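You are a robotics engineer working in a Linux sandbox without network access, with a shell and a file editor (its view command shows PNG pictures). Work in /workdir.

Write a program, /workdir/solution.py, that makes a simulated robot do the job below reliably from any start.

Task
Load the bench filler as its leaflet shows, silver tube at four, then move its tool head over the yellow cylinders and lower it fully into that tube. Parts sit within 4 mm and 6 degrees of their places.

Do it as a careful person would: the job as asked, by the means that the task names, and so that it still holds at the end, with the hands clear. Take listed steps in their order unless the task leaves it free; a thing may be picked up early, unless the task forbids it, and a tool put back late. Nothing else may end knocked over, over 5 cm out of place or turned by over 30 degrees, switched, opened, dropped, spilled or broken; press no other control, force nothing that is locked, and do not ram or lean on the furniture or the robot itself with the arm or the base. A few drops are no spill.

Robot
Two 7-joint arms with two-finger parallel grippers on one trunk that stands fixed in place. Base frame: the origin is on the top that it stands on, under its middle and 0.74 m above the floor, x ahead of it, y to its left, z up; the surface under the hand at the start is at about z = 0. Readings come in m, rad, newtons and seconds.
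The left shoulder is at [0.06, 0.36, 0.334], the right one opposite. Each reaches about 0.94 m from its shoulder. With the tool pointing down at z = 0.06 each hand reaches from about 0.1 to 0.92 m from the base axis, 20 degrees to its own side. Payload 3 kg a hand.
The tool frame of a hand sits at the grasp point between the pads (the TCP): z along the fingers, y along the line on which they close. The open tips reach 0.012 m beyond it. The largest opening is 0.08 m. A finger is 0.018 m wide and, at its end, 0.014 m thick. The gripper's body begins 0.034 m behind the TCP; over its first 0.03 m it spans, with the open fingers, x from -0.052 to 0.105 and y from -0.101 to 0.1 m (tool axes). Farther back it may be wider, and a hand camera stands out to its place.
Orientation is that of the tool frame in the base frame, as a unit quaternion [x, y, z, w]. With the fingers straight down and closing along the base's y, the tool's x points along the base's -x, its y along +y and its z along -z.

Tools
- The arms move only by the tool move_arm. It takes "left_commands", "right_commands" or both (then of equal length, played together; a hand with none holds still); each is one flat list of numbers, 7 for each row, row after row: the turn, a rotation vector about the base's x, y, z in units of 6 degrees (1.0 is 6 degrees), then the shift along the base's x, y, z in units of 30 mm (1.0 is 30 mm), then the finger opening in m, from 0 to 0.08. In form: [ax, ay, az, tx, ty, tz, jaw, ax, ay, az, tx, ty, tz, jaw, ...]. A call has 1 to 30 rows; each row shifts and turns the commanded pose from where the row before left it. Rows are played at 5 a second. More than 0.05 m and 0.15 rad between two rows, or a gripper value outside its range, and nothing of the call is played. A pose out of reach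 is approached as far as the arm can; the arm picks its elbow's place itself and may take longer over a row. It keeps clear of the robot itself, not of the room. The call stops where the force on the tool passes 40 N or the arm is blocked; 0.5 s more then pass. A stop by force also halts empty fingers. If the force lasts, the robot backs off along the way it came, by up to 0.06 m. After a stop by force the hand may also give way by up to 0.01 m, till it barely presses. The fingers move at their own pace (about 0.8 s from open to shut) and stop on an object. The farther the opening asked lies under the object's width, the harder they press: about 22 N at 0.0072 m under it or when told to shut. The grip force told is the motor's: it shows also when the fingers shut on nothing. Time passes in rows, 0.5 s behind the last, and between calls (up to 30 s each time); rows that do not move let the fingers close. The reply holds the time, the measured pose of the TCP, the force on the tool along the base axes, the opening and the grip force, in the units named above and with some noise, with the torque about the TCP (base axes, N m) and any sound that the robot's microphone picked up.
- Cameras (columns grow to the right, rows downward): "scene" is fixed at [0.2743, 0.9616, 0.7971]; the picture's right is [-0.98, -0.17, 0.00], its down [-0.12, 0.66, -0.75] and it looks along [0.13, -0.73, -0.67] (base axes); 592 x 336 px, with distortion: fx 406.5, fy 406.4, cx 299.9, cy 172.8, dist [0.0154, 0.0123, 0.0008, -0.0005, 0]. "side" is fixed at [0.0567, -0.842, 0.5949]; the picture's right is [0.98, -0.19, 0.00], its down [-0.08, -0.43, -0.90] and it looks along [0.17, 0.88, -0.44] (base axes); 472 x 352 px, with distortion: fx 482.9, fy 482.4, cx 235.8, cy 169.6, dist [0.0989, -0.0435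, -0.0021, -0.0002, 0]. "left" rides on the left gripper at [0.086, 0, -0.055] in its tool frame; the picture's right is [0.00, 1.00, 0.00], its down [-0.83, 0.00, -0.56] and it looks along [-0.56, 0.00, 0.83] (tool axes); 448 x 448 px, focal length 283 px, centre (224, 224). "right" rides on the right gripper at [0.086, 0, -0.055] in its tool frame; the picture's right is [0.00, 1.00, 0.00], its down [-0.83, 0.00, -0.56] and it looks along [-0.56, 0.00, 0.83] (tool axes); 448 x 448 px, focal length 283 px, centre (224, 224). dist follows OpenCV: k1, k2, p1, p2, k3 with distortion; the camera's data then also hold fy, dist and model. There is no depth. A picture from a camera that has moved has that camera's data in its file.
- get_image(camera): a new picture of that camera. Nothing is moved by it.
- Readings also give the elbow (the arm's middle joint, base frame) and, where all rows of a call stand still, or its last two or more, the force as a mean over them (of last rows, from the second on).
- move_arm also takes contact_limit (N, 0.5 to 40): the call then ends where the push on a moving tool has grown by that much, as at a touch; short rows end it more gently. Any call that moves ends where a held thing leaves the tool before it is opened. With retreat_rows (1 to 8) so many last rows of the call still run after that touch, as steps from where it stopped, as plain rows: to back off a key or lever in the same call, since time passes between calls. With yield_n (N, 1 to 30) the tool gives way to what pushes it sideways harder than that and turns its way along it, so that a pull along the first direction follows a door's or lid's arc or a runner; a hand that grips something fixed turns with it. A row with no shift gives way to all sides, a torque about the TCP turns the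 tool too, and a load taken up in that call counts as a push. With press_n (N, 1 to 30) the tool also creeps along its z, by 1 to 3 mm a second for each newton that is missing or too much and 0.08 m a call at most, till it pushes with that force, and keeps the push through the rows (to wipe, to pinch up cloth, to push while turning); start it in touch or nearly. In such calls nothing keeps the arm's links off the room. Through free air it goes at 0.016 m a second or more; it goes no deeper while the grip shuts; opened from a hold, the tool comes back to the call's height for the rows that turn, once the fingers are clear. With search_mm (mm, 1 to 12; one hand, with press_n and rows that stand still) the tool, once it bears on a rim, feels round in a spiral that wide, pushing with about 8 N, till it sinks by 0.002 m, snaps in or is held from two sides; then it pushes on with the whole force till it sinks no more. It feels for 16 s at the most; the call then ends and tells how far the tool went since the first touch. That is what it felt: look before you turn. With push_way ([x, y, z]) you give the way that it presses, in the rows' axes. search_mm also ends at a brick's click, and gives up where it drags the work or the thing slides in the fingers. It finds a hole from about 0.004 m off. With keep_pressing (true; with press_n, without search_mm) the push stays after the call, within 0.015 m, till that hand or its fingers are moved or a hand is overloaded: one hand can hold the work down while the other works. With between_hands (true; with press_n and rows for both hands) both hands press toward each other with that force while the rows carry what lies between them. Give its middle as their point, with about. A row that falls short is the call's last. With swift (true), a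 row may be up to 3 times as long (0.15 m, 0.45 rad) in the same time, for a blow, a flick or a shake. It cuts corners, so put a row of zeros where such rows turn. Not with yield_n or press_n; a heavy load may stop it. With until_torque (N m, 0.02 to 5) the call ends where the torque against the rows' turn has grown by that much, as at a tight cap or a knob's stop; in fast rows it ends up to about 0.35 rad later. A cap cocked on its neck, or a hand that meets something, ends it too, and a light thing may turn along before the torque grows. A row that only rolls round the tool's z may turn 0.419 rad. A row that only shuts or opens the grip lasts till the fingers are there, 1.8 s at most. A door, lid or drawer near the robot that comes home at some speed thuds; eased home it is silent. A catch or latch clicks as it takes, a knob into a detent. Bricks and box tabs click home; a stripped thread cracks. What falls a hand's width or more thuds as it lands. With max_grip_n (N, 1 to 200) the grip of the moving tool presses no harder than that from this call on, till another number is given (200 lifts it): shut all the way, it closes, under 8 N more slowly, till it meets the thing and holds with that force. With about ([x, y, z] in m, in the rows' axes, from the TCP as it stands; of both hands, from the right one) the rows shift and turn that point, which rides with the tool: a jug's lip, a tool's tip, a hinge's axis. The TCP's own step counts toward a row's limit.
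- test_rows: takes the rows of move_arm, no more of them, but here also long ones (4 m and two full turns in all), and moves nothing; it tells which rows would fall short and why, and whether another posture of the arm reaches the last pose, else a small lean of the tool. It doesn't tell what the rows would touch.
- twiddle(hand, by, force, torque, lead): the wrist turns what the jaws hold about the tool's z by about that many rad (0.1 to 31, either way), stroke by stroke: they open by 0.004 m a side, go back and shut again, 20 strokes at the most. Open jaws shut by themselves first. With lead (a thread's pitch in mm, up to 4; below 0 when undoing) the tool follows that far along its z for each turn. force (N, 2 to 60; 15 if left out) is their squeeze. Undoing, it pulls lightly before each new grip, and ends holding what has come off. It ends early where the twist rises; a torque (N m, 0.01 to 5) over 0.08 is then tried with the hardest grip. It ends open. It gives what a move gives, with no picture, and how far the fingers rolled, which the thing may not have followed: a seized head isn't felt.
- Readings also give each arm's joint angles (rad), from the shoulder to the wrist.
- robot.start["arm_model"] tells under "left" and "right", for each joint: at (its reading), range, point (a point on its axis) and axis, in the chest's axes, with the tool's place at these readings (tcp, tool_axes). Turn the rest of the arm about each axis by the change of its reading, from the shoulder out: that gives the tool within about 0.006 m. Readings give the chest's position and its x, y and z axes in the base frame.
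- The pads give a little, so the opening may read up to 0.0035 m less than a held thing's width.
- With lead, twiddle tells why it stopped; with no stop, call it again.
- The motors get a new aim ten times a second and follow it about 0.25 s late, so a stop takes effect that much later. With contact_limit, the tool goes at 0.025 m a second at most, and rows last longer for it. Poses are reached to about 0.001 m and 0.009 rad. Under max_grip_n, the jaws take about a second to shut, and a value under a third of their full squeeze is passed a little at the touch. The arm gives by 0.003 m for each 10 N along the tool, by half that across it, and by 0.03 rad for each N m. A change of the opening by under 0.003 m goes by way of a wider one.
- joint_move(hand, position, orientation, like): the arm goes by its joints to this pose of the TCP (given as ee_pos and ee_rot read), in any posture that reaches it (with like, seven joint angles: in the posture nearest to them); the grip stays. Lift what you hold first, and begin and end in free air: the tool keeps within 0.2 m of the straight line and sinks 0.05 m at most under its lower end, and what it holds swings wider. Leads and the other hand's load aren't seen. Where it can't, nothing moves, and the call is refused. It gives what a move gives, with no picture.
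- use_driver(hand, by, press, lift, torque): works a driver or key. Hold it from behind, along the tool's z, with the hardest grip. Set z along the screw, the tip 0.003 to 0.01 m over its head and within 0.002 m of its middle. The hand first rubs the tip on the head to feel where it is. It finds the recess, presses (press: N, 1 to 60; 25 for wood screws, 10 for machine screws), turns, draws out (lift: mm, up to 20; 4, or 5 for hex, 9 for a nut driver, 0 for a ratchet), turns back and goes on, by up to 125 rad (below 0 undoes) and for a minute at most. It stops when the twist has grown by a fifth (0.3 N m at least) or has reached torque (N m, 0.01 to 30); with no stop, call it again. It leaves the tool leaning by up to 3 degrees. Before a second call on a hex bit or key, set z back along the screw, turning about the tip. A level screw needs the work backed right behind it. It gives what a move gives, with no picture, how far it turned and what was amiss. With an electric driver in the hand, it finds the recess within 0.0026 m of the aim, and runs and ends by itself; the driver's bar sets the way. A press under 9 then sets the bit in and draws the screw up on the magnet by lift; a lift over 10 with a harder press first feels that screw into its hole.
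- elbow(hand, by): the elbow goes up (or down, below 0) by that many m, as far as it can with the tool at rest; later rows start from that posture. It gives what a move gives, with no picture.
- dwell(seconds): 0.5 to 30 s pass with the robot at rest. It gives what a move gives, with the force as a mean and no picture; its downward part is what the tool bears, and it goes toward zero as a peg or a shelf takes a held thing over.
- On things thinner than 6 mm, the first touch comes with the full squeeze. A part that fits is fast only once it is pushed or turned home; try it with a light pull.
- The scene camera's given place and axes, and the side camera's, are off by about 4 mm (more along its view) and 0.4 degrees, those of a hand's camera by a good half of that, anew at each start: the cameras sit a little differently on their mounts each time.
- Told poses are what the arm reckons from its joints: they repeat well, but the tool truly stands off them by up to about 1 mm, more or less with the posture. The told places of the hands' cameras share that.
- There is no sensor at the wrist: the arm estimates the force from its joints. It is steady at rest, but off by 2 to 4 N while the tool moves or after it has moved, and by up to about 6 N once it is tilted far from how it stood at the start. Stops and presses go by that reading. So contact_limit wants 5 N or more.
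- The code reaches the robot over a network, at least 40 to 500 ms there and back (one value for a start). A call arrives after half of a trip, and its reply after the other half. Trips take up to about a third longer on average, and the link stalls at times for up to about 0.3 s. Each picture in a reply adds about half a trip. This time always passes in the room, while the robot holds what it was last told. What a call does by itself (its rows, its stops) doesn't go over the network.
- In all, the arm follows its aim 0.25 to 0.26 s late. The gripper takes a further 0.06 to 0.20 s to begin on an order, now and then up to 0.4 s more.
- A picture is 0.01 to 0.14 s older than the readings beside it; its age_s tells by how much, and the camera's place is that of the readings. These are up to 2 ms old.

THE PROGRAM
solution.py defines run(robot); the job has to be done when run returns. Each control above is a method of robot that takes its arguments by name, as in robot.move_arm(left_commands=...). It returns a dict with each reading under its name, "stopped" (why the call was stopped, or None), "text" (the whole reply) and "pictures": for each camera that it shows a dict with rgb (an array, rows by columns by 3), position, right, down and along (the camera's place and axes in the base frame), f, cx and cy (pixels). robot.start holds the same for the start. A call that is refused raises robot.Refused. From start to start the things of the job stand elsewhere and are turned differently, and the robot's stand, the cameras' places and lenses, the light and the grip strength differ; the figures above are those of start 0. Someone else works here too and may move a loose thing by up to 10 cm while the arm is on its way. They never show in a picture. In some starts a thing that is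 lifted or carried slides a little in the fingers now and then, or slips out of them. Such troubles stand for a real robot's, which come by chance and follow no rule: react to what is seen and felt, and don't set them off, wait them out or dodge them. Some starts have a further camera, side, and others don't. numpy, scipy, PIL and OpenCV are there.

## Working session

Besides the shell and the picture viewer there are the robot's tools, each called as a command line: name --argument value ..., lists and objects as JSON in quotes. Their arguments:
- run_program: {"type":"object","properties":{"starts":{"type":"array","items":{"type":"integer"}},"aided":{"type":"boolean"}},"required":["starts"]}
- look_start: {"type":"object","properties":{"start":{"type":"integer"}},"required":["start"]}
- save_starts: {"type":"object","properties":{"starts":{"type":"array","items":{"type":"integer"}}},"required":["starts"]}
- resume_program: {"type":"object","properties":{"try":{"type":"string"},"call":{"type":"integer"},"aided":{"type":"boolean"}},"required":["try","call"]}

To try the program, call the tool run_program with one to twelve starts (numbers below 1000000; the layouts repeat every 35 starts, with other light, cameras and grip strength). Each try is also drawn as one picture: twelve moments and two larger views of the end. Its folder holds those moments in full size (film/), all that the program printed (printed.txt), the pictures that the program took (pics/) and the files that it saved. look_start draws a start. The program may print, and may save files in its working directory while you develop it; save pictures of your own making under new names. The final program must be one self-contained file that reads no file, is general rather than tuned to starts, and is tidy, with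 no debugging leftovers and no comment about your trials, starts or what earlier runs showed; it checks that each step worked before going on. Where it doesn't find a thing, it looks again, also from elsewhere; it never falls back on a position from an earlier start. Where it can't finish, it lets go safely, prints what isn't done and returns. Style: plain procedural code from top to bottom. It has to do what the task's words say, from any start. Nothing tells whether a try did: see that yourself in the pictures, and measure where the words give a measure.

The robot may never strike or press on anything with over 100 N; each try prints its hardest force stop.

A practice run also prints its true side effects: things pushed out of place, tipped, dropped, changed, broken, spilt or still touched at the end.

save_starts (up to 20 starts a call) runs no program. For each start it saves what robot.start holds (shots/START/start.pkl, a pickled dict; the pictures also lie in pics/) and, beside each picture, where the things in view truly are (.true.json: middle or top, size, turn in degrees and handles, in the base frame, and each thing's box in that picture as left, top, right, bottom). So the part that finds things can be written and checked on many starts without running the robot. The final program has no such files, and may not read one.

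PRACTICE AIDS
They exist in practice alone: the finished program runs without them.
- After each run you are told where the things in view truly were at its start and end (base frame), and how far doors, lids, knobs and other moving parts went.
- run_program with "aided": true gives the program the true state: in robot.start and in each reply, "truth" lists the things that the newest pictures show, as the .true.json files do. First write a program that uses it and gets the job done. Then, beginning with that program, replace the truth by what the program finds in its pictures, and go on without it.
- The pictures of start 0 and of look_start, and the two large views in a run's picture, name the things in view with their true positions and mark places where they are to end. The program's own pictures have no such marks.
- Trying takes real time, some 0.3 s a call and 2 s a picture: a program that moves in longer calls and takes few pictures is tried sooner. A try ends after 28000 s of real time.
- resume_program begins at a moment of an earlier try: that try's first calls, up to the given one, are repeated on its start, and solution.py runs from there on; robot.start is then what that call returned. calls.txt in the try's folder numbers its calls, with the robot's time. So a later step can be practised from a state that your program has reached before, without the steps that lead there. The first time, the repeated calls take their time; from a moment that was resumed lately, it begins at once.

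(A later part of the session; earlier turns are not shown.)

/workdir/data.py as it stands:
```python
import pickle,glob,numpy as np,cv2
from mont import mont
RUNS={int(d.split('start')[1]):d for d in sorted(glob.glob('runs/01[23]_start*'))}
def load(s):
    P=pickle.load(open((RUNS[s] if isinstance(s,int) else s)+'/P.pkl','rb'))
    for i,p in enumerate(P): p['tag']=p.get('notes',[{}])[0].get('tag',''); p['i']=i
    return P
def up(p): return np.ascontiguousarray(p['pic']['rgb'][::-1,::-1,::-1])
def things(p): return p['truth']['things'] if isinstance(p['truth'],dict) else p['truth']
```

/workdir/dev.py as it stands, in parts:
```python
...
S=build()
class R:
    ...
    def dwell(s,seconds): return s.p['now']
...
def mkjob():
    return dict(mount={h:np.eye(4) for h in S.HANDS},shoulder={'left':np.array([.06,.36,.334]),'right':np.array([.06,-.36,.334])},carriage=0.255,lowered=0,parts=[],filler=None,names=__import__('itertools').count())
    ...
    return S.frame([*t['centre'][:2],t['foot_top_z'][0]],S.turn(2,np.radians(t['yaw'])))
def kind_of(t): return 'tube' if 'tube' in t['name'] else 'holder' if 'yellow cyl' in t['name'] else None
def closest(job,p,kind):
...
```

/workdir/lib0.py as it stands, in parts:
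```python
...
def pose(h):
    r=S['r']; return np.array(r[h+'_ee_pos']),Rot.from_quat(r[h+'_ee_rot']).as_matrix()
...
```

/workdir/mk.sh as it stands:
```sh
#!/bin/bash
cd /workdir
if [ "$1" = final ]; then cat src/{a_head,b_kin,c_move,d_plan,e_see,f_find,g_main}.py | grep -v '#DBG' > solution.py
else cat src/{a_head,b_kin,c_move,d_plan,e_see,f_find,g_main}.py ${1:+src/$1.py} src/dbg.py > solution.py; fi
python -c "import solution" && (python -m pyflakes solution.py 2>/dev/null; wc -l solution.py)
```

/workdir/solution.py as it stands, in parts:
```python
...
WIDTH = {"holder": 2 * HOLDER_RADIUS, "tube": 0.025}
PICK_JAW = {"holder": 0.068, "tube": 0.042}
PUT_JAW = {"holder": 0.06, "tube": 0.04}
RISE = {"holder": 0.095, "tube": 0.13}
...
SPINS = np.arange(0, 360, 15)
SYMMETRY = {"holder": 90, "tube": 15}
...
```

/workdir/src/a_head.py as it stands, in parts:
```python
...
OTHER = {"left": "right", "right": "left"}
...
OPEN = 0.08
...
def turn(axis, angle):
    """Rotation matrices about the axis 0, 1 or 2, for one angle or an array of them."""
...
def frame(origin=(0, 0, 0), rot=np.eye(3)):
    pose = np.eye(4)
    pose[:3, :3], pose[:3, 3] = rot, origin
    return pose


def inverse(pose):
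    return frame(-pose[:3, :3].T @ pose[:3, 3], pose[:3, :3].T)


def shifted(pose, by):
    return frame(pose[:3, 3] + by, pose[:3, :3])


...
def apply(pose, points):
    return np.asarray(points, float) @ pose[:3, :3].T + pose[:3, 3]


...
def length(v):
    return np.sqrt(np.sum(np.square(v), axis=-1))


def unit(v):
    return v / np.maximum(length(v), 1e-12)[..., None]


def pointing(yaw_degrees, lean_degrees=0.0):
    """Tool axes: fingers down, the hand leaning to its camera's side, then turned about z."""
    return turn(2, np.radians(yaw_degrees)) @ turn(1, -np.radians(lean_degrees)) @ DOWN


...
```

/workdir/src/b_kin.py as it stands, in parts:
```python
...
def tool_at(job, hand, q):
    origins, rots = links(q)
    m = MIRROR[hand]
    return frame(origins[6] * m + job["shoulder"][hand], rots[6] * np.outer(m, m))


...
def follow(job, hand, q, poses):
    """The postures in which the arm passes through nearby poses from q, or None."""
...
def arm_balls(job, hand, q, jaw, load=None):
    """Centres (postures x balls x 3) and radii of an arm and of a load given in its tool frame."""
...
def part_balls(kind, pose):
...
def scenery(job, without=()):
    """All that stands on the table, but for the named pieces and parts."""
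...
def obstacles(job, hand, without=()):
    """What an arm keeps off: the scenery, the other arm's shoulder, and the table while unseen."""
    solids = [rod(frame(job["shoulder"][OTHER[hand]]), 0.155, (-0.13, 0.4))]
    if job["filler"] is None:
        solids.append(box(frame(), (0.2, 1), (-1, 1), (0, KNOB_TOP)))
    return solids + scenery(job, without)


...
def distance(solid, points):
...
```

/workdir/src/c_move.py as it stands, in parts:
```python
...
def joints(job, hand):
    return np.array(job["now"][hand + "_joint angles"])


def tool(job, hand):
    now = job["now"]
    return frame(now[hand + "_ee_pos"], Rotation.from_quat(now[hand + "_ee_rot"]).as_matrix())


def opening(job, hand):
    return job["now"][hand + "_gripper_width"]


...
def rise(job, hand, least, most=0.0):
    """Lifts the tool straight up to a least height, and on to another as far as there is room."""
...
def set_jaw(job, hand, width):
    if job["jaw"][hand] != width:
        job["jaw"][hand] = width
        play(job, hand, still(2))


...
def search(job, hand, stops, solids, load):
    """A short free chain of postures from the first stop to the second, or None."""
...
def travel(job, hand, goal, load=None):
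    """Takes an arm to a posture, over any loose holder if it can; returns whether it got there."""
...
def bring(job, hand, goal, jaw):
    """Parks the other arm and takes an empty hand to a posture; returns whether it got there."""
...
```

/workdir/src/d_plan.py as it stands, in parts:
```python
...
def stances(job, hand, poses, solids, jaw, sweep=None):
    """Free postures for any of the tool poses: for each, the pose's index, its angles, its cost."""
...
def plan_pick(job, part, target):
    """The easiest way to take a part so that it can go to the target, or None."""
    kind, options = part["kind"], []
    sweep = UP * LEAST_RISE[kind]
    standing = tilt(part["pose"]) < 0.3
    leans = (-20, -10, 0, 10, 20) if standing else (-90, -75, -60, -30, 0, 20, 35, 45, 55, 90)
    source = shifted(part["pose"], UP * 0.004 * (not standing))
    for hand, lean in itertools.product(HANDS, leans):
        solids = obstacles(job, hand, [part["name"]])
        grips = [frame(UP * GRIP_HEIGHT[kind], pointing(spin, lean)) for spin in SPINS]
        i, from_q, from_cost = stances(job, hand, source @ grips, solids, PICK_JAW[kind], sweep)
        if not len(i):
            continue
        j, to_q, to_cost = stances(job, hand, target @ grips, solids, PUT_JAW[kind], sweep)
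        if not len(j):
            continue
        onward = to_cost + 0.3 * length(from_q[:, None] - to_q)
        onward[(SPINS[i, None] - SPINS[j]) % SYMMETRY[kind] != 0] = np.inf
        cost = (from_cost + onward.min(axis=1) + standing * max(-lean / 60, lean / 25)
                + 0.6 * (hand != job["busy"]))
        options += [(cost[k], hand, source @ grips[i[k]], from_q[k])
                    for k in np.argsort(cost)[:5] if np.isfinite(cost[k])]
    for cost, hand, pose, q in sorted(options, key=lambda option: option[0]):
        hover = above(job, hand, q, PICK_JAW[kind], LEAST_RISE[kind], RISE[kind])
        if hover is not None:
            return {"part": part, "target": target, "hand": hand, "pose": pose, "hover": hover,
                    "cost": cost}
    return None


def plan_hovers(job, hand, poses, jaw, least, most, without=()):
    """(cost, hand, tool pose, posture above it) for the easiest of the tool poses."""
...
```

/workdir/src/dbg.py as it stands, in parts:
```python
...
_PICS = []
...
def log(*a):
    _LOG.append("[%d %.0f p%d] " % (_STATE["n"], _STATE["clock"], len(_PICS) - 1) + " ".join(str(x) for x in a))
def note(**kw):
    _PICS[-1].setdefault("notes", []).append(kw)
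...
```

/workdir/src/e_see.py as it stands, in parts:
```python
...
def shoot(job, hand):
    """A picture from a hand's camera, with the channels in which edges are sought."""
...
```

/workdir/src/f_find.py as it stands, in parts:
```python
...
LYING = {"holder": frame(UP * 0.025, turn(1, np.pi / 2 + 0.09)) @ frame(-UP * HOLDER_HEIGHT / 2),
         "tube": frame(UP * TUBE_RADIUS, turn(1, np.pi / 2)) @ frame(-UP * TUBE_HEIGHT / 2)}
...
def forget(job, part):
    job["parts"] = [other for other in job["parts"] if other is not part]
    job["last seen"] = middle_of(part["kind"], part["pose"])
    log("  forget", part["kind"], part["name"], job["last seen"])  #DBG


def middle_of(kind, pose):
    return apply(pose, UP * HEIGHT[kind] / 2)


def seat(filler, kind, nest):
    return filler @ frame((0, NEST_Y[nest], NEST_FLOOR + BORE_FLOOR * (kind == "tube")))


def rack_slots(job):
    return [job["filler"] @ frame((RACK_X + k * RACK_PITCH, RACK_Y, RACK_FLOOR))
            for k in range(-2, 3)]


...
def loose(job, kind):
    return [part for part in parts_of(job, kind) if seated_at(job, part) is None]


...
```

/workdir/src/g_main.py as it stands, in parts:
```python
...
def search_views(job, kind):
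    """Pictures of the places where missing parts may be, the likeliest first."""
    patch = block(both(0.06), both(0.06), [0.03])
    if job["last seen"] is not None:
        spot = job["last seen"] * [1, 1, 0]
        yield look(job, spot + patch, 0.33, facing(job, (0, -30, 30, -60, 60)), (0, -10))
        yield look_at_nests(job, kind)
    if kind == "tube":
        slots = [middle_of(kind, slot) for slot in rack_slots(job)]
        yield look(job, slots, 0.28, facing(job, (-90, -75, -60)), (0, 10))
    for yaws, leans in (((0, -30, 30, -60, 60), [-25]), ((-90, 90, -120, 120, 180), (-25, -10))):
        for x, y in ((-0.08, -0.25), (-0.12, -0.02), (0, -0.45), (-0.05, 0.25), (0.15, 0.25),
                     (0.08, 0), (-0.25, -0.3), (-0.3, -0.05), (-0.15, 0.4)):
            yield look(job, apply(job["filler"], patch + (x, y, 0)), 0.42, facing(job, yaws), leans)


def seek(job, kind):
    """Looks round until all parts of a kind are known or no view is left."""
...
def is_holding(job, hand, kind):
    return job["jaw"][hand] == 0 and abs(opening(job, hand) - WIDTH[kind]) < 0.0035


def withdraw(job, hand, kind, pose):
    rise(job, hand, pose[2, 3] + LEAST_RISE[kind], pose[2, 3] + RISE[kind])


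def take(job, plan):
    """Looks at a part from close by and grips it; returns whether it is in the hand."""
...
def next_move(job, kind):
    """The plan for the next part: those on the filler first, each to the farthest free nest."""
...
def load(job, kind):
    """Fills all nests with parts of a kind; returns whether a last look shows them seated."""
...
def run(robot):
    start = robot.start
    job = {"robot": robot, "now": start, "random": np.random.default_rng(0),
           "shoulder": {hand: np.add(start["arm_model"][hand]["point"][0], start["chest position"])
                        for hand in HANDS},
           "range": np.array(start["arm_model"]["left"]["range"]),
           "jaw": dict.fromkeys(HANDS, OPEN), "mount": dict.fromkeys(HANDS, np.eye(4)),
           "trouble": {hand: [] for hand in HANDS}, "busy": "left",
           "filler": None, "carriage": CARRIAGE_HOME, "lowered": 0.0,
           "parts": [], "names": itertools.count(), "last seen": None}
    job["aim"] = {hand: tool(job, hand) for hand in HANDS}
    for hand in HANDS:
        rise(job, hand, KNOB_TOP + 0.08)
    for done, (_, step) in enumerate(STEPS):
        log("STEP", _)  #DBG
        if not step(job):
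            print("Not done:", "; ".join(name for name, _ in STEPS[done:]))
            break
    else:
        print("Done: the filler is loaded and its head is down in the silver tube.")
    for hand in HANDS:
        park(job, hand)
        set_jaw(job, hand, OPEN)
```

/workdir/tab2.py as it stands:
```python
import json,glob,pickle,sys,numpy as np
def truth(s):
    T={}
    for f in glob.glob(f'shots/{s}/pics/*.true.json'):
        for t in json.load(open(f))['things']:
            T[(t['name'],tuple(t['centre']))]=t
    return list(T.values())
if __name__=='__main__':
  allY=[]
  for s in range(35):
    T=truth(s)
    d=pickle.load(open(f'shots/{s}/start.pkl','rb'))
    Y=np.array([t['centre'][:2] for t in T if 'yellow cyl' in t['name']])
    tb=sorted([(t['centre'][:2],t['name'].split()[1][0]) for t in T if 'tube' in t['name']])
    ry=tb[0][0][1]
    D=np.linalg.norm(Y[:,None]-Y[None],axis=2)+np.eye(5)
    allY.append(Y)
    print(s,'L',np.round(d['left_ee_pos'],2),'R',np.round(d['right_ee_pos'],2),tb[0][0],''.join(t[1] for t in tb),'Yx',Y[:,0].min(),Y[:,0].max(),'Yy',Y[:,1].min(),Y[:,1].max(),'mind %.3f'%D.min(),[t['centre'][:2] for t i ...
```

```bash
cd /workdir && cat > sim.py <<'E'
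# kinematic stand-in for planning tests
from dev import *
from tab2 import truth
import pickle,itertools
from scipy.spatial.transform import Rotation
D0=pickle.load(open('shots/0/start.pkl','rb'))
def setq(job,h,q):
    T=S.tool_at(job,h,q); job['now'].update({h+'_joint angles':q,h+'_ee_pos':T[:3,3],h+'_ee_rot':Rotation.from_matrix(T[:3,:3]).as_quat()}); job['aim'][h]=T
def setjaw(job,h,w): job['now'][h+'_gripper_width']=job['jaw'][h]=w
def newjob(y0):
    job=mkjob(); job.update(now={},aim={},jaw={},range=np.array(D0['arm_model']['left']['range']),trouble={h:[] for h in S.HANDS},busy='right',random=np.random.default_rng(0),filler=S.frame((0.36,y0-0.255,0)))
    job['last seen']=None
    for h in S.HANDS: setq(job,h,S.PARKED); setjaw(job,h,0.08)
    return job
def add(job,kind,pose,state,silver=False):
    p=dict(name=next(job['names']),kind=kind,pose=pose,state=state,silver=silver); job['parts'].append(p); return p
def layout(s):
    T=truth(s); y0=round([t for t in T if 'tube' in t['name']][0]['centre'][1]-0.12,3); job=newjob(y0)
    for t in T:
        if 'yellow cyl' in t['name']: add(job,'holder',S.frame((*t['centre'][:2],0),S.turn(2,np.radians(t['yaw']))),'standing')
    for i,g in enumerate(S.rack_slots(job)): add(job,'tube',g,'seated',i==1)
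    return job,y0
def yawlean(pose): return int(round(np.degrees(np.arctan2(-pose[0,1],pose[1,1])))),int(round(np.degrees(np.arctan2(-pose[2,0],-pose[2,2]))))
def move(job,plan):
    h,part=plan['hand'],plan['part']; kind=part['kind']; out={}
    setq(job,S.OTHER[h],S.PARKED); job['busy']=h; setjaw(job,h,S.PICK_JAW[kind])
    stops=[]
    def swing(job,hand,q): stops.append(q); setq(job,hand,q); return True
    S.swing_to=swing
    ok=S.travel(job,h,plan['hover']); setq(job,h,plan['hover']); S.forget(job,part); grip=S.inverse(plan['pose'])@part['pose']; setjaw(job,h,S.WIDTH[kind])
    poses=[plan['target']@S.frame(rot=S.turn(2,np.radians(sp)))@S.inverse(grip) for sp in range(0,360,S.SYMMETRY[kind])]
    o=S.plan_hovers(job,h,poses,S.PUT_JAW[kind],S.LEAST_RISE[kind],S.RISE[kind]); txt=f'{h[0]}{plan["cost"]:.1f}{yawlean(plan["pose"])}'
    if not ok: txt+='NOROUTE1'
    if not o: txt+='NOPUT'
    else:
        del stops[:]; ok=S.travel(job,h,o[0][3],S.part_balls(kind,grip)); setq(job,h,o[0][3])
        Q=[plan['hover']]+stops; path=np.vstack([[S.apply(S.tool_at(job,h,q),grip[:3,3]) for q in np.linspace(a,b,8)] for a,b in zip(Q,Q[1:])]) if ok else np.zeros((1,3))
        txt+=f'>{yawlean(o[0][2])[0]} r{100*(S.tool_at(job,h,o[0][3])-o[0][2])[2,3]:.0f} n{len(stops)} z{100*path[:,2].max():.0f}'+('' if ok else 'NOROUTE2'); job['path']=path
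    part['pose']=plan['target']; part['state']='seated'; job['parts'].append(part)
    return txt.replace(', ',',')
E
cat > t_plan.py <<'E'
from sim import *
from multiprocessing import Pool
def one(s):
    job,y0=layout(s); out=[f'{s} y0={y0}']; t=time.time()
    for kind in('holder','tube'):
        while S.loose(job,kind):
            plan=S.next_move(job,kind)
            if not plan: out.append('NOPLAN'); break
            out.append(move(job,plan))
            if len(out)>16: break
        out.append('\n   ')
    return ' | '.join(out[:-1])+f' {time.time()-t:.0f}s'
for r in Pool(2).imap(one,[int(a) for a in sys.argv[1:]]): print(r)
E
export OMP_NUM_THREADS=1; python t_plan.py 0 1 3 6 10 20
```

```text
0 y0=0.4 | r1.4(77,-20)>-150 r4 n1 z9 | r1.4(143,-20)>-150 r10 n2 z11 | r1.1(122,-20)>-150 r9 n2 z15 | l2.6(-96,10)>30 r9 n1 z11 | l0.8(17,0)>30 r9 n1 z11 | 
    | l1.4(-45,0)>-105 r13 n2 z27 | l1.3(60,-20)>15 r13 n3 z22 | l1.6(120,-20)>30 r13 n3 z39 | l0.6(60,-20)>30 r13 n3 z16 | l2.5(-135,20)>135 r13 n4 z22 14s
1 y0=0.45 | r1.5(79,-20)>-150 r4 n2 z9 | r1.2(159,-20)>-150 r9 n2 z14 | r1.3(110,-20)>-150 r10 n1 z11 | r2.0(49,-20)>-150 r10 n1 z12 | r0.8(-44,0)>30 r9 n2 z13 | 
    | l2.3(-45,10)>-60 r13 n2 z27 | l1.2(-30,-10)>-60 r13 n3 z27 | l1.3(120,-20)>45 r13 n2 z26 | l0.7(75,-20)>30 r13 n3 z22 | l1.9(-120,20)>135 r13 n4 z23 13s
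3 y0=0.55 | l3.5(126,-20)>-150 r4 n4 z50 | l2.2(-168,-10)>-150 r4 n2 z10 | l1.9(174,-20)>-150 r4 n1 z10 | l1.7(124,-20)>-150 r10 n4 z17 | l3.4(98,10)NOROUTE1>30 r6 n3 z50 | 
    | l1.9(135,-20)>45 r13 n2 z26 | l1.2(135,-20)>30 r13 n3 z22 | l1.1(120,-20)>30 r13 n2 z26 | l0.7(75,-20)>30 r13 n2 z26 | l2.1(90,0)>120 r13 n3 z23 17s
6 y0=0.35 | r1.5(123,-20)>-150 r4 n1 z10 | r1.4(29,-20)>-150 r9 n2 z11 | r1.2(113,-20)>-150 r9 n2 z12 | l2.6(-137,10)>-30 r9 n1 z11 | l1.0(-173,0)>-150 r9 n1 z11 | 
    | l1.4(45,-10)>-15 r13 n2 z22 | l1.6(45,-20)>15 r13 n3 z21 | l1.7(45,-20)>30 r13 n2 z27 | l0.7(45,-20)>15 r13 n3 z19 | l3.9(-15,10)>105 r13 n2 z52 12s
10 y0=0.5 | l3.5(15,-20)>-150 r4 n2 z19 | r1.9(137,-20)>-150 r9 n2 z11 | r0.9(-142,-20)>-150 r9 n2 z17 | r1.2(98,-20)>-150 r9 n2 z11 | l1.4(4,0)>30 r9 n1 z11 | 
    | l2.0(135,-20)>30 r13 n2 z26 | l0.9(-45,0)>-90 r13 n2 z39 | l1.1(120,-20)>30 r13 n2 z26 | l0.7(60,-20)>15 r13 n3 z16 | l2.1(-90,20)>135 r13 n4 z23 14s
20 y0=0.45 | r1.5(133,-20)>-150 r4 n2 z9 | r1.1(-157,-20)>-150 r9 n2 z16 | r1.3(99,-20)>-150 r10 n1 z11 | r1.4(94,-20)>-150 r10 n2 z11 | l1.4(157,0)>-150 r9 n1 z11 | 
    | l1.7(-45,10)>-60 r13 n2 z27 | l1.2(-30,-10)>-60 r13 n3 z27 | l1.3(120,-20)>45 r13 n2 z26 | l0.7(75,-20)>30 r13 n3 z22 | l1.9(-120,20)>135 r13 n4 z23 13s
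```

```bash
cd /workdir && cat > src/exp4.py <<'E'
def drops(job):
    rng = np.random.default_rng(int(1e6 * abs(job["robot"].start["left_ee_pos"][0])))
    load(job, "holder") if False else None
    seek(job, "tube")
    for k, part in enumerate(loose(job, "tube")):
        h = [0.045, 0.10, 0.045, 0.10, 0.16][(k + int(rng.integers(5) if k == 0 else 0)) % 5]
        spot = job["filler"] @ frame((-0.11, 0.26 - 0.09 * k, h))
        plan = plan_pick(job, part, spot); hand = plan["hand"]
        if not take(job, plan): set_jaw(job, hand, 0.042); withdraw(job, hand, "tube", plan["pose"]); continue
        forget(job, part); withdraw(job, hand, "tube", plan["pose"])
        o = plan_hovers(job, hand, [spot @ frame(rot=turn(2, a)) @ inverse(part["grip"]) for a in np.radians(SPINS)], 0.04, 0.001, 0.001)
        travel(job, hand, o[0][3], part_balls("tube", part["grip"]))
        held = is_holding(job, hand, "tube")
        rows = [[0, 0, 0, 0, -0.02 / 0.03, 0, 0.0 if i < 1 else 0.034] for i in range(5)]
        job["now"] = job["robot"].move_arm(**{hand + "_commands": np.ravel(rows).tolist()}); job["aim"][hand] = tool(job, hand); job["jaw"][hand] = 0.034
        set_jaw(job, hand, OPEN); rise(job, hand, 0.33)
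        out = []
        for n in range(3):
            shoot(job, hand); note(tag="drop"); T = _PICS[-1]["truth"]; T = T["things"] if isinstance(T, dict) else T
            out.append([(np.round(apply(inverse(job["filler"]), t["centre"]), 3).tolist(), t["tilt"]) for t in T if "tube" in t["name"] and abs(t["centre"][2] - 0.063) > 0.002])
            job["robot"].dwell(seconds=4)
        log("DROP", held, h, "at", (-0.11, round(0.26 - 0.09 * k - 0.03, 2)), out[0], "" if out[1] == out[0] else out[1], "" if out[2] == out[1] else out[2])
    job["last seen"] = apply(job["filler"], (-0.11, 0.1, 0))
    for n, view in zip(range(12), search_views(job, "tube")): note(tag="search")
    return False
STEPS = (STEPS[0], ("drops", drops))
E
./mk.sh exp4
```

```text
1686 solution.py
```

run_program --starts '[3,5,6,10]' --aided true

```text
start 3: the program ran to its end; ended at 392 s after 218 calls; force stops 1, the hardest at 40 N; side effects: bf tube0 on the floor; picture: runs/015_start3/film.png
truly, at the start (base frame, m): small yellow cylinder middle [0.082, 0.204, 0.035], turned -112.0 degrees; short black tube middle [0.239, 0.67, 0.063], turned -90.0 degrees; small yellow cylinder middle [0.166, 0.02, 0.035], turned -126.0 degrees; short black tube middle [0.471, 0.67, 0.063], turned -90.0 degrees; small yellow cylinder middle [0.298, -0.018, 0.035], turned -108.0 degrees; short black tube middle [0.355, 0.67, 0.063], turned -90.0 degrees; small yellow cylinder middle [0.384, -0.098, 0.035], turned 4.0 degrees; short silver tube middle [0.297, 0.67, 0.063], turned -90.0 degrees; small yellow cylinder middle [0.429, 0.0, 0.035], turned -84.0 degrees; short black tube middle [0.413, 0.67, 0.063], turned -90.0 degrees; filler tool head middle [0.361, 0.55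, 0.249], slid to 0.0 (shut 0.0, open 0.04); filler carriage middle [0.415, 0.55, 0.182], slid to 0.0 (shut 0.0, open 0.407); filler leaflet middle [0.606, 0.164, 0.133], turned -88.0 degrees; hose chart middle [0.624, -0.44, 0.133], turned -90.0 degrees; yellow hose plug middle [0.375, -0.19, 0.008], turned -90.0 degrees; yellow hose plug middle [0.375, -0.27, 0.008], turned -90.0 degrees
truly, at the end (base frame, m): small yellow cylinder middle [0.082, 0.204, 0.035], turned -112.0 degrees; short black tube middle [-0.168, 0.402, -0.727], turned 58.0 degrees; small yellow cylinder middle [0.166, 0.02, 0.035], turned -126.0 degrees; short black tube middle [0.163, 0.113, 0.013], turned 96.0 degrees; small yellow cylinder middle [0.298, -0.018, 0.035], turned -108.0 degrees; short black tube middle [0.354, 0.628, 0.058], turned -90.0 degrees; small yellow cylinder middle [0.384, -0.098, 0.035], turned 4.0 degrees; short silver tube middle [0.25, 0.425, 0.058], turned -165.0 degrees; small yellow cylinder middle [0.429, 0.0, 0.035], turned -84.0 degrees; short black tube middle [0.209, 0.325, 0.013], turned -140.0 degrees; filler tool head middle [0.361, 0.499, 0.209], slid to 0.04 (shut 0.0, open 0.04); filler carriage middle [0.415, 0.499, 0.182], slid to 0.0511 (shut 0.0, open 0.407)
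truly, parts that move: filler tool head slides from 0 (shut) to 40 (open) mm: 0 at the start, 0 to 40 on the way, 40 at the end; filler carriage slides from 0 (shut) to 407 (open) mm: 0 at the start, 0 to 59.6 on the way, 51.1 at the end
Not done: drops

start 5: the program ran to its end; ended at 324 s after 214 calls; force stops 3, the hardest at 49 N; side effects: none; picture: runs/015_start5/film.png
truly, at the start (base frame, m): small yellow cylinder middle [0.177, -0.038, 0.035], turned 56.0 degrees; short black tube middle [0.239, 0.57, 0.063], turned -90.0 degrees; small yellow cylinder middle [0.205, -0.126, 0.035], turned -97.0 degrees; short black tube middle [0.471, 0.57, 0.063], turned -90.0 degrees; small yellow cylinder middle [0.418, -0.107, 0.035], turned 170.0 degrees; short black tube middle [0.355, 0.57, 0.063], turned -90.0 degrees; small yellow cylinder middle [0.303, -0.238, 0.035], turned -71.0 degrees; short silver tube middle [0.297, 0.57, 0.063], turned -90.0 degrees; small yellow cylinder middle [0.437, -0.186, 0.035], turned 3.0 degrees; short black tube middle [0.413, 0.57, 0.063], turned -90.0 degrees; hose chart middle [0.624, -0.54, 0.133], turned -90.0 degrees; filler leaflet middle [0.59, 0.089, 0.133], turned -94.0 degrees; yellow hose plug middle [0.375, -0.37, 0.008], turned -90.0 degrees; blue hose plug middle [0.375, -0.43, 0.008], turned -90.0 degrees; yellow hose plug middle [0.375, -0.29, 0.008], turned -90.0 degrees; blue hose plug middle [0.375, -0.51, 0.008], turned -90.0 degrees
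truly, at the end (base frame, m): small yellow cylinder middle [0.177, -0.038, 0.035], turned 56.0 degrees; short black tube middle [0.237, 0.458, 0.013], turned -1.0 degrees; small yellow cylinder middle [0.205, -0.126, 0.035], turned -97.0 degrees; short black tube middle [0.388, 0.568, 0.049], turned -90.0 degrees; small yellow cylinder middle [0.418, -0.107, 0.035], turned 170.0 degrees; short black tube middle [0.499, 0.253, 0.013], turned 176.0 degrees; small yellow cylinder middle [0.303, -0.238, 0.035], turned -71.0 degrees; short silver tube middle [0.297, 0.571, 0.063], turned -95.0 degrees; small yellow cylinder middle [0.437, -0.186, 0.035], turned 3.0 degrees; short black tube middle [0.397, 0.184, 0.072], turned -173.0 degrees
truly, parts that move: filler tool head slides from 0 (shut) to 40 (open) mm: 0 at the start, 0 to 40 on the way, 40 at the end; filler carriage slides from 0 (shut) to 407 (open) mm: 0 at the start, 0 to 407 on the way, 407 at the end
Not done: drops

start 6: the program ran to its end; ended at 343 s after 213 calls; force stops 0; side effects: none; picture: runs/015_start6/film.png
truly, at the start (base frame, m): small yellow cylinder middle [0.235, -0.109, 0.035], turned 3.0 degrees; short black tube middle [0.239, 0.47, 0.063], turned -90.0 degrees; small yellow cylinder middle [0.219, -0.222, 0.035], turned 163.0 degrees; short black tube middle [0.471, 0.47, 0.063], turned -90.0 degrees; small yellow cylinder middle [0.343, -0.175, 0.035], turned -91.0 degrees; short black tube middle [0.355, 0.47, 0.063], turned -90.0 degrees; small yellow cylinder middle [0.324, -0.282, 0.035], turned -113.0 degrees; short silver tube middle [0.297, 0.47, 0.063], turned -90.0 degrees; small yellow cylinder middle [0.428, -0.194, 0.035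], turned -97.0 degrees; short black tube middle [0.413, 0.47, 0.063], turned -90.0 degrees; filler leaflet middle [0.59, -0.053, 0.133], turned -91.0 degrees; yellow hose plug middle [0.375, -0.47, 0.008], turned -90.0 degrees; yellow hose plug middle [0.375, -0.39, 0.008], turned -90.0 degrees; blue hose plug middle [0.375, -0.53, 0.008], turned -90.0 degrees; yellow air hose middle [0.27, -0.43, 0.003]; blue hose plug middle [0.375, -0.61, 0.008], turned -90.0 degrees
truly, at the end (base frame, m): small yellow cylinder middle [0.231, -0.118, 0.035], turned 3.0 degrees; short black tube middle [0.19, 0.358, 0.013], turned 1.0 degrees; small yellow cylinder middle [0.219, -0.222, 0.035], turned 163.0 degrees; short black tube middle [0.272, -0.1, 0.013], turned -171.0 degrees; small yellow cylinder middle [0.343, -0.175, 0.035], turned -91.0 degrees; short black tube middle [0.251, 0.149, 0.058], turned 180.0 degrees; small yellow cylinder middle [0.324, -0.282, 0.035], turned -113.0 degrees; short silver tube middle [0.25, 0.234, 0.058], turned -135.0 degrees; small yellow cylinder middle [0.428, -0.194, 0.035], turned -97.0 degrees; short black tube middle [0.176, -0.009, 0.013], turned 127.0 degrees; filler tool head middle [0.361, 0.35, 0.249], slid to 0.0001 (shut 0.0, open 0.04)
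truly, parts that move: filler tool head slides from 0 (shut) to 40 (open) mm: 0 at the start, 0 to 0.1 on the way, 0.1 at the end; filler carriage slides from 0 (shut) to 407 (open) mm: 0 at the start, 0 to 0 on the way, -0 at the end
Not done: drops

start 10: the program ran to its end; ended at 320 s after 195 calls; force stops 0; side effects: bf tube1 was dropped, not set down; bf tube3 was dropped, not set down; bf tube0 was dropped, not set down; picture: runs/015_start10/film.png
truly, at the start (base frame, m): small yellow cylinder middle [0.24, 0.03, 0.035], turned -163.0 degrees; short black tube middle [0.239, 0.62, 0.063], turned -90.0 degrees; small yellow cylinder middle [0.247, -0.191, 0.035], turned -116.0 degrees; short black tube middle [0.471, 0.62, 0.063], turned -90.0 degrees; small yellow cylinder middle [0.352, -0.015, 0.035], turned -105.0 degrees; short black tube middle [0.355, 0.62, 0.063], turned -90.0 degrees; small yellow cylinder middle [0.343, -0.109, 0.035], turned -22.0 degrees; short silver tube middle [0.297, 0.62, 0.063], turned -90.0 degrees; small yellow cylinder middle [0.443, -0.042, 0.035], turned 8.0 degrees; short black tube middle [0.413, 0.62, 0.063], turned -90.0 degrees; filler leaflet middle [0.611, 0.101, 0.133], turned -90.0 degrees; yellow hose plug middle [0.375, -0.24, 0.008], turned -90.0 degrees; yellow hose plug middle [0.375, -0.32, 0.008], turned -90.0 degrees; filler tool head middle [0.361, 0.5, 0.249], slid to 0.0 (shut 0.0, open 0.04); filler carriage middle [0.415, 0.5, 0.182], slid to 0.0 (shut 0.0, open 0.407); blue hose plug middle [0.375, -0.38, 0.008], turned -90.0 degrees
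truly, at the end (base frame, m): small yellow cylinder middle [0.24, 0.03, 0.035], turned -163.0 degrees; short black tube middle [0.25, 0.475, 0.058], turned 180.0 degrees; small yellow cylinder middle [0.247, -0.191, 0.035], turned -116.0 degrees; short black tube middle [0.283, 0.177, 0.013], turned -13.0 degrees; small yellow cylinder middle [0.352, -0.015, 0.035], turned -105.0 degrees; short black tube middle [0.356, 0.526, 0.019], turned -179.0 degrees; small yellow cylinder middle [0.343, -0.109, 0.035], turned -22.0 degrees; short silver tube middle [0.216, 0.493, 0.013], turned -161.0 degrees; small yellow cylinder middle [0.443, -0.042, 0.035], turned 8.0 degrees; short black tube middle [0.119, 0.259, 0.013], turned 127.0 degrees; filler tool head middle [0.361, 0.429, 0.249], slid to -0.0 (shut 0.0, open 0.04); filler carriage middle [0.415, 0.429, 0.182], slid to 0.0712 (shut 0.0, open 0.407)
truly, parts that move: filler tool head slides from 0 (shut) to 40 (open) mm: 0 at the start, 0 to 0 on the way, -0 at the end; filler carriage slides from 0 (shut) to 407 (open) mm: 0 at the start, 0 to 71.2 on the way, 71.2 at the end
Not done: drops
```

```bash
cd /workdir && for s in 3 5 6 10; do echo == $s; grep 'DROP\|TEXT\|NOT GR\|Trace' runs/015_start$s/log.txt | cut -c1-250 | sed 's/; the commanded.*//' ; done
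```

```text
== 3
[44 81 p7] TEXT move_arm None ['left hand out of reach, approached as far as the arm can: row 3 (row 3: joint 4 at its end (1 is at the shoulder); short by 0.008 m and 0.0 rad)']
[45 83 p7] TEXT move_arm None ['heard: thud']
[55 106 p10] DROP True 0.045 at (-0.11, 0.23) [([-0.528, 0.106, -0.727], 90)]  
[68 129 p11] TEXT move_arm None ['heard: thud']
[70 132 p11] TEXT move_arm None ["left hand out of reach, approached as far as the arm can: row 1 (row 1: the arm would meet the robot's body; short by 0.003 m and 0.0 rad)"]
[79 152 p14] DROP True 0.1 at (-0.11, 0.14) [([-0.528, 0.106, -0.727], 90), ([-0.11, 0.13, 0.058], 0)]  
[92 178 p15] TEXT move_arm None ['heard: thud']
[103 202 p18] DROP True 0.045 at (-0.11, 0.05) [([-0.528, 0.106, -0.727], 90), ([-0.006, 0.333, 0.058], 0), ([-0.11, 0.13, 0.058], 0)]  
[121 237 p19] TEXT move_arm None ['heard: thud']
[132 261 p22] DROP True 0.1 at (-0.11, -0.04) [([-0.528, 0.106, -0.727], 90), ([-0.006, 0.333, 0.058], 0), ([-0.11, 0.13, 0.058], 0), ([-0.151, 0.03, 0.013], 90)]  
[144 284 p23] TEXT move_arm None ['heard: thud']
[155 307 p26] DROP True 0.16 at (-0.11, -0.13) [([-0.528, 0.106, -0.727], 90), ([-0.197, -0.182, 0.013], 90), ([-0.006, 0.333, 0.058], 0), ([-0.11, 0.13, 0.058], 0), ([-0.151, 0.03, 0.013], 90)]  
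[162 328 p26] TEXT joint_move stopped (left hand): the force on the tool passed its limit at 40 N (the readings are from after the stop)
== 5
[45 71 p9] TEXT move_arm None ['heard: thud']
[56 91 p12] DROP True 0.045 at (-0.11, 0.23) [([-0.124, 0.262, 0.013], 90)]  
[66 105 p13] TEXT move_arm stopped in row 7 (left hand): the held thing left the tool
[69 112 p13] TEXT joint_move stopped (left hand): the force on the tool passed its limit at 49 N (the readings are from after the stop)
[70 113 p13] TEXT move_arm None ['heard: click']
[81 134 p16] DROP False 0.1 at (-0.11, 0.14) [([-0.124, 0.262, 0.013], 90)]  
[95 157 p17] TEXT joint_move stopped (left hand): the force on the tool passed its limit at 40 N (the readings are from after the stop)
[96 159 p17] TEXT move_arm None ['heard: click, click']
[106 178 p20] DROP True 0.045 at (-0.11, 0.05) [([-0.124, 0.262, 0.013], 90), ([0.138, 0.058, 0.013], 90)]  
[118 199 p21] TEXT joint_move stopped (left hand): the force on the tool passed its limit at 40 N (the readings are from after the stop)
[119 201 p21] TEXT move_arm None ['heard: thud, click']
[120 202 p21] TEXT move_arm None ['heard: click']
[130 221 p24] DROP True 0.1 at (-0.11, -0.04) [([-0.124, 0.262, 0.013], 90), ([0.138, 0.058, 0.013], 90), ([0.036, -0.011, 0.072], 30)]  
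[142 238 p25] TEXT joint_move stopped (left hand): the held thing left the tool
[154 260 p28] DROP False 0.16 at (-0.11, -0.13) [([-0.124, 0.262, 0.013], 90), ([0.026, 0.373, 0.049], 90), ([0.138, 0.058, 0.013], 90), ([0.036, -0.011, 0.072], 30)]  
== 6
[52 76 p10] TEXT move_arm None ['left hand out of reach, approached as far as the arm can: row 1 (row 1: joint 6, 7 at its end (1 is at the shoulder); short by 0.011 m and 0.0 rad)']
[61 94 p13] DROP True 0.045 at (-0.11, 0.23) [([-0.168, 0.263, 0.013], 90)]  
[77 118 p14] TEXT move_arm None ['heard: thud']
[88 139 p17] DROP True 0.1 at (-0.11, 0.14) [([-0.168, 0.263, 0.013], 90), ([-0.109, 0.139, 0.058], 0)]  
[113 183 p21] DROP True 0.045 at (-0.11, 0.05) [([-0.168, 0.263, 0.013], 90), ([-0.108, 0.054, 0.058], 0), ([-0.109, 0.139, 0.058], 0)]  
[130 210 p22] TEXT move_arm None ['heard: thud']
[141 231 p25] DROP True 0.1 at (-0.11, -0.04) [([-0.168, 0.263, 0.013], 90), ([-0.108, 0.054, 0.058], 0), ([-0.109, 0.139, 0.058], 0), ([-0.184, -0.104, 0.013], 90)]  
[154 252 p26] TEXT move_arm None ['heard: thud']
[165 273 p29] DROP True 0.16 at (-0.11, -0.13) [([-0.168, 0.263, 0.013], 90), ([-0.089, -0.195, 0.013], 90), ([-0.108, 0.054, 0.058], 0), ([-0.109, 0.139, 0.058], 0), ([-0.184, -0.104, 0.013], 90)]  
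== 10
[46 76 p8] TEXT move_arm None ['heard: thud']
[57 97 p11] DROP True 0.16 at (-0.11, 0.23) [([-0.109, 0.231, 0.058], 0)]  
[72 120 p12] TEXT move_arm None ['heard: thud']
[83 141 p15] DROP True 0.1 at (-0.11, 0.14) [([-0.109, 0.231, 0.058], 0), ([-0.143, 0.249, 0.013], 90)]  
[94 162 p16] TEXT move_arm None ['heard: thud']
[105 183 p19] DROP True 0.045 at (-0.11, 0.05) [([-0.109, 0.231, 0.058], 0), ([-0.003, 0.282, 0.019], 90), ([-0.143, 0.249, 0.013], 90)]  
[118 205 p20] TEXT move_arm None ['heard: thud']
[129 227 p23] DROP True 0.1 at (-0.11, -0.04) [([-0.109, 0.231, 0.058], 0), ([-0.003, 0.282, 0.019], 90), ([-0.143, 0.249, 0.013], 90), ([-0.177, -0.068, 0.013], 90)]  
[141 246 p24] TEXT move_arm None ['heard: thud']
[152 266 p27] DROP True 0.16 at (-0.11, -0.13) [([-0.109, 0.231, 0.058], 0), ([-0.077, -0.067, 0.013], 90), ([-0.003, 0.282, 0.019], 90), ([-0.143, 0.249, 0.013], 90), ([-0.241, 0.015, 0.013], 90)]  
```

```bash
cd /workdir && cat > t_lie.py <<'E'
from sim import *
from multiprocessing import Pool
kind=sys.argv[1]; N=int(sys.argv[2])
def scene(k):
    rng=np.random.default_rng(k); y0=rng.choice([.35,.4,.45,.45,.5,.55]); job=newjob(y0); F=job['filler']; n=int(rng.integers(5))
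    if kind=='holder':
        for i,g in enumerate(S.rack_slots(job)): add(job,'tube',g,'seated',i==1)
        for i in range(n): add(job,'holder',S.seat(F,'holder',i+1),'seated')
    else:
        for i in range(5): add(job,'holder',S.seat(F,'holder',i+1),'seated')
        for i in range(n): add(job,'tube',S.seat(F,'tube',5-i),'seated',i==1)
    sol=S.scenery(job)
    while True:
        p=(rng.uniform(0.12,0.36),y0-0.255+(rng.uniform(-0.35,0.2) if kind=='holder' else rng.uniform(-0.25,0.4)),0)
        pose=S.frame(p,S.turn(2,rng.uniform(-np.pi,np.pi)))@S.LYING[kind]; b=S.part_balls(kind,pose)
        if min((S.distance(s,b[:,:3])-b[:,3]).min() for s in sol)>-0.001: break
    part=add(job,kind,pose,'lying',kind=='tube' and n==1); return job,part,y0
def one(k):
    job,part,y0=scene(k); pose=part['pose']; t=time.time(); out=[]
    while S.loose(job,kind) and len(out)<4:
        plan=S.next_move(job,kind)
        if not plan: out.append('NOPLAN'); break
        out.append(move(job,plan) if 'target' in plan else 'push')
        if 'way' in plan: part['pose']=S.shifted(part['pose'],plan['way'])
    return k,y0,S.middle_of(kind,pose)[:2],np.degrees(np.arctan2(pose[1,2],pose[0,2])),out,time.time()-t
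if __name__=='__main__':
    R_=Pool(2).map(one,range(N),1); from collections import Counter
    print(Counter((len(r[4]),'NO' in ''.join(r[4]),'push' in r[4]) for r in R_),'time',np.percentile([r[5] for r in R_],[50,90,100]).round(0))
    for r in R_:
        if 'NO' in ''.join(r[4]) or len(sys.argv)>3: print(r[0],r[1],r[2].round(2),round(r[3]),r[4])
E
export OMP_NUM_THREADS=1; time python t_lie.py holder 30 ; time python t_lie.py tube 30
```

```text
Counter({(1, False, False): 19, (1, True, False): 8, (2, True, False): 2, (2, False, False): 1}) time [1. 5. 6.]
2 0.55 [0.19 0.39] -147 ['NOPLAN']
4 0.5 [0.24 0.43] -151 ['l6.6(-151,-5)NOROUTE1>0 r9 n0 z0NOROUTE2', 'l5.2(-180,20)>180 r10 n3 z14']
7 0.55 [0.19 0.43] -178 ['NOPLAN']
9 0.45 [0.19 0.18] 100 ['l7.6(-80,5)NOPUT', 'l0.6(-150,0)>-150 r9 n1 z11']
13 0.55 [0.19 0.39] -150 ['NOPLAN']
18 0.55 [0.2  0.35] 147 ['NOPLAN']
19 0.45 [0.19 0.24] 101 ['NOPLAN']
20 0.55 [0.23 0.01] 8 ['l3.9(8,-50)>0 r6 n0 z0NOROUTE2']
28 0.45 [0.13 0.03] 135 ['NOPLAN']
29 0.55 [0.24 0.23] -85 ['l4.0(-85,-50)>0 r6 n0 z0NOROUTE2']
Counter({(1, False, False): 14, (1, True, False): 11, (2, False, False): 3, (2, True, False): 2}) time [1. 4. 6.]
0 0.55 [0.18 0.07] -174 ['l9.6(6,0)NOPUT']
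1 0.45 [0.19 0.22] 118 ['NOPLAN']
3 0.5 [0.18 0.52] 30 ['l4.0(-150,0)NOROUTE1>-120 r13 n0 z0NOROUTE2']
4 0.5 [0.27 0.24] 109 ['NOPLAN']
5 0.5 [0.13 0.03] 180 ['NOPLAN']
9 0.45 [0.19 0.34] 100 ['NOPLAN']
10 0.5 [0.17 0.53] -126 ['NOPLAN']
14 0.35 [0.21 0.3 ] 130 ['NOPLAN']
15 0.55 [0.26 0.14] 79 ['NOPLAN']
21 0.4 [0.15 0.52] 63 ['NOPLAN']
24 0.45 [0.22 0.32] 2 ['l6.7(2,0)NOROUTE1>-75 r13 n0 z0NOROUTE2', 'l1.0(75,-20)>15 r13 n3 z25']
28 0.45 [0.13 0.16] 135 ['l4.2(-45,0)>90 r13 n0 z0NOROUTE2', 'l1.9(-120,20)>135 r13 n4 z23']
29 0.55 [0.24 0.38] -85 ['NOPLAN']
real	0m31.463s
user	0m59.462s
sys	0m0.297s

real	0m29.562s
user	0m55.040s
sys	0m0.307s
```

```bash
cd /workdir && cat > src/exp5.py <<'E'
def probe(job):
    job["filler"] = frame((0.36, 0.295, 0)); out = []
    for hand, centre, starts in (("right", (0.06, 0.36), [(0.24, 0.12)]), ("left", (0.06, 0.36), [(0.26, 0.13)]), ("left", (0, 0), [(0.26, 0.08)]), ("right", (0, 0), [(0.25, 0.12)])):
        for xy in starts:
            for yaw in range(0, 360, 45):
                for lean in (-35, 0, 35):
                    pose = frame((*xy, 0.2), pointing(yaw, lean))
                    i, q, c = stances(job, hand, [pose], obstacles(job, hand), 0.04)
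                    if not len(q) or not bring(job, hand, q[np.argmin(c)], 0.04): continue
                    d = unit(np.array([*np.subtract(centre, xy), 0]))
                    for z in (0.02, 0.2):
                        rows = [[0, 0, 0, 0, 0, (z - 0.2) / 0.03, 0.04]] + [[0, 0, 0, *(d * 0.008 / 0.03), 0.04]] * 29
                        r = job["robot"]._r.test_rows(**{hand + "_commands": np.ravel(rows).tolist()})
                        out.append(dict(hand=hand, centre=centre, yaw=yaw, lean=lean, z=z, d=d, q=joints(job, hand), text=r["text"], keys=list(r)))
    pickle.dump(out, open("probe.pkl", "wb"))
    return False
STEPS = (("probe", probe),)
E
./mk.sh exp5
```

```text
1677 solution.py
```

run_program --starts '[3]' --aided true

```text
start 3: the program ran to its end; ended at 429 s after 312 calls; force stops 0; side effects: none; picture: runs/016_start3/film.png
truly, at the start (base frame, m): small yellow cylinder middle [0.082, 0.204, 0.035], turned -112.0 degrees; short black tube middle [0.239, 0.67, 0.063], turned -90.0 degrees; small yellow cylinder middle [0.166, 0.02, 0.035], turned -126.0 degrees; short black tube middle [0.471, 0.67, 0.063], turned -90.0 degrees; small yellow cylinder middle [0.298, -0.018, 0.035], turned -108.0 degrees; short black tube middle [0.355, 0.67, 0.063], turned -90.0 degrees; small yellow cylinder middle [0.384, -0.098, 0.035], turned 4.0 degrees; short silver tube middle [0.297, 0.67, 0.063], turned -90.0 degrees; small yellow cylinder middle [0.429, 0.0, 0.035], turned -84.0 degrees; short black tube middle [0.413, 0.67, 0.063], turned -90.0 degrees; filler tool head middle [0.361, 0.55, 0.249], slid to 0.0 (shut 0.0, open 0.04); filler carriage middle [0.415, 0.55, 0.182], slid to 0.0 (shut 0.0, open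 0.407); filler leaflet middle [0.606, 0.164, 0.133], turned -88.0 degrees; hose chart middle [0.624, -0.44, 0.133], turned -90.0 degrees; yellow hose plug middle [0.375, -0.19, 0.008], turned -90.0 degrees; yellow hose plug middle [0.375, -0.27, 0.008], turned -90.0 degrees
truly, at the end (base frame, m): small yellow cylinder middle [0.082, 0.204, 0.035], turned -112.0 degrees; short black tube middle [0.239, 0.67, 0.063], turned -90.0 degrees; small yellow cylinder middle [0.166, 0.02, 0.035], turned -126.0 degrees; short black tube middle [0.471, 0.67, 0.063], turned -90.0 degrees; small yellow cylinder middle [0.298, -0.018, 0.035], turned -108.0 degrees; short black tube middle [0.355, 0.67, 0.063], turned -90.0 degrees; small yellow cylinder middle [0.384, -0.098, 0.035], turned 4.0 degrees; short silver tube middle [0.297, 0.67, 0.063], turned -90.0 degrees; small yellow cylinder middle [0.429, 0.0, 0.035], turned -84.0 degrees; short black tube middle [0.413, 0.67, 0.063], turned -90.0 degrees; filler tool head middle [0.361, 0.55, 0.249], slid to 0.0 (shut 0.0, open 0.04); filler carriage middle [0.415, 0.55, 0.182], slid to 0.0 (shut 0.0, open 0.407)
truly, parts that move: filler tool head slides from 0 (shut) to 40 (open) mm: 0 at the start, 0 to 0 on the way, 0 at the end; filler carriage slides from 0 (shut) to 407 (open) mm: 0 at the start, 0 to 0 on the way, 0 at the end
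Not done: probe
```

```bash
cd /workdir && python - <<'E'
import pickle
O=pickle.load(open('runs/016_start3/probe.pkl','rb')); print(len(O),O[0]['keys'])
for k in (0,1,50,90): print(O[k]['text'][:600],'\n')
E
```

```text
180 ['stopped', 'text', 'right hand would fall short', 'truth', 'pictures']
right hand would fall short: row 20, 21, 22, 23, 24, 25, 26, 27, 28, 29, 30 (row 20: the arm would meet the robot's body; short by 0.003 m and 0.0 rad; no clear posture reaches the last pose from here) 

right hand would fall short: row 17, 18, 19, 20, 21, 22, 23, 24, 25, 26, 27, 28, 29, 30 (row 17: the arm would meet the other arm; short by 0.006 m and 0.0 rad; no clear posture reaches the last pose from here) 

left hand would fall short: row 15, 16, 17, 18, 19, 20, 21, 22, 23, 24, 25, 26, 27, 28, 29, 30 (row 15: the arm would meet the robot's body; short by 0.008 m and 0.0 rad; no clear posture reaches the last pose from here) 

left hand would fall short: row 19, 20, 21, 22, 23, 24, 25, 26, 27, 28, 29, 30 (row 19: the arm would meet the robot's body; short by 0.007 m and 0.0 rad; no clear posture reaches the last pose from here) 
```

```bash
cd /workdir && cat > t14.py <<'E'
from sim import *
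import re
O=pickle.load(open('runs/016_start3/probe.pkl','rb')); job=newjob(0.55); from collections import defaultdict
G=defaultdict(list); REC=[]
for o in O:
    m=re.search(r'\(row (\d+): ([^;]*); short by ([\d.]+)',o['text']); h=o['hand']
    if not m: G[(h,o['centre'],o['z'],'ok')].append(''); continue
    row=int(m[1]); dist=(row-1)*0.008-float(m[3]); why=m[2].replace('the arm would meet ','')[:16]
    if row==1: G[(h,o['centre'],o['z'],'row1 '+why)].append(f"{o['yaw']}/{o['lean']}"); continue
    P=S.tool_at(job,h,o['q']); dz=o['z']-0.2
    poses=[S.shifted(P,S.UP*dz*t) for t in np.linspace(0,1,6)]+[S.shifted(P,S.UP*dz+o['d']*dist*t) for t in np.linspace(0,1,10)]
    tr=S.follow(job,h,o['q'],poses); r=S.length(poses[-1][:2,3]-o['centre'])
    if tr is None: G[(h,o['centre'],o['z'],why)].append(f"r{100*r:.0f}:x"); continue
    c,rad=S.arm_balls(job,h,tr[-1],0.04); sol=S.obstacles(job,h)[:10]
    D=np.array([S.distance(s,c[0])-rad for s in sol]); k,b=np.unravel_index(D.argmin(),D.shape)
    G[(h,o['centre'],o['z'],why)].append(f"r{100*r:.0f}:{1000*D.min():.0f}s{k}"); REC.append((h,o['centre'],why,c[0],rad,tr[-1]))
for k in sorted(G): print(k,' '.join(G[k]))
pickle.dump(REC,open('v/rec.pkl','wb'))
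E
python t14.py
```

```text
('left', (0, 0), 0.02, "the robot's body") r7:-13s3 r14:-16s1 r17:-84s3 r7:-6s3 r9:x r23:-27s3 r11:-10s1 r13:x r16:x r16:x r11:-34s2 r9:-17s2 r16:-16s3 r9:-27s2 r6:-23s2 r13:-25s2 r8:-25s2 r7:-17s2 r16:-14s2 r13:-23s2 r11:-10s1 r9:-18s2 r11:-36s2 r18:x
('left', (0, 0), 0.2, 'ok')          
('left', (0, 0), 0.2, "the robot's body") r9:-7s3 r13:-19s3 r5:x r20:-21s3 r5:-21s3 r9:-4s3 r9:-6s3 r10:-4s3 r13:-16s3 r10:-30s3 r9:-5s3 r9:-6s3 r5:-20s3 r13:-5s3
('left', (0.06, 0.36), 0.02, 'joint 4, 7 at it') r13:x r18:x
('left', (0.06, 0.36), 0.02, "row1 the robot's body") 135/-35 315/35
('left', (0.06, 0.36), 0.02, "the robot's body") r14:x r18:x r23:25s6 r20:12s4 r20:x r20:x r23:x r17:x r14:x r16:x r23:27s6 r14:x r20:-17s6 r21:x r21:13s4 r15:x r17:x r22:x r15:22s5 r21:x
('left', (0.06, 0.36), 0.2, 'joint 2, 4 at it') r24:x r24:x r22:x r24:x r24:x r24:x r14:x r24:x r24:x
('left', (0.06, 0.36), 0.2, 'joint 4, 5 at it') r25:x r25:x
('left', (0.06, 0.36), 0.2, 'joint 4, 7 at it') r14:x r13:x
('left', (0.06, 0.36), 0.2, "the robot's body") r16:x r24:15s6 r22:x r25:21s6 r14:x r26:x r24:13s6 r21:x r22:x r25:22s6 r13:x
('right', (0, 0), 0.02, "the robot's body") r7:-13s3 r11:-24s1 r25:-37s3 r7:-12s3 r13:-29s2 r22:-9s3 r9:-30s0 r12:-19s1 r16:x r13:-28s2 r10:-24s2 r14:-23s3 r9:-16s2 r7:-22s2 r14:-22s2 r9:-26s2 r6:-24s2 r16:x r12:-15s1 r9:-29s0 r10:-24s2 r16:-3s2
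('right', (0, 0), 0.2, 'ok')          
('right', (0, 0), 0.2, 'the other arm') r21:-27s0 r21:-25s0
('right', (0, 0), 0.2, "the robot's body") r8:-15s3 r17:-37s3 r8:-6s3 r8:-16s3 r10:x r12:-12s3 r10:-1s3 r10:x r8:x r11:x
('right', (0.06, 0.36), 0.02, 'the other arm') r16:-42s0 r16:-43s0
('right', (0.06, 0.36), 0.02, "the robot's body") r15:-36s0 r18:-19s0 r23:-57s3 r21:-38s0 r21:5s0 r26:-18s2 r13:x r12:-52s0 r23:-20s0 r19:-14s0 r15:-31s0 r20:-31s3 r21:5s0 r21:-36s0 r15:x r18:-19s0 r16:-24s0 r21:-30s0
('right', (0.06, 0.36), 0.2, 'the other arm') r18:-33s0 r20:-38s0 r25:-34s0 r21:-54s0 r24:-19s0 r15:-82s0 r20:-20s0 r13:-44s0 r20:-16s0 r12:-53s0 r25:-27s0 r23:-10s0 r14:-61s0 r20:-51s0 r24:-24s0 r23:-38s0 r19:-17s0 r21:-26s0 r20:-18s0 r20:-70s0
```

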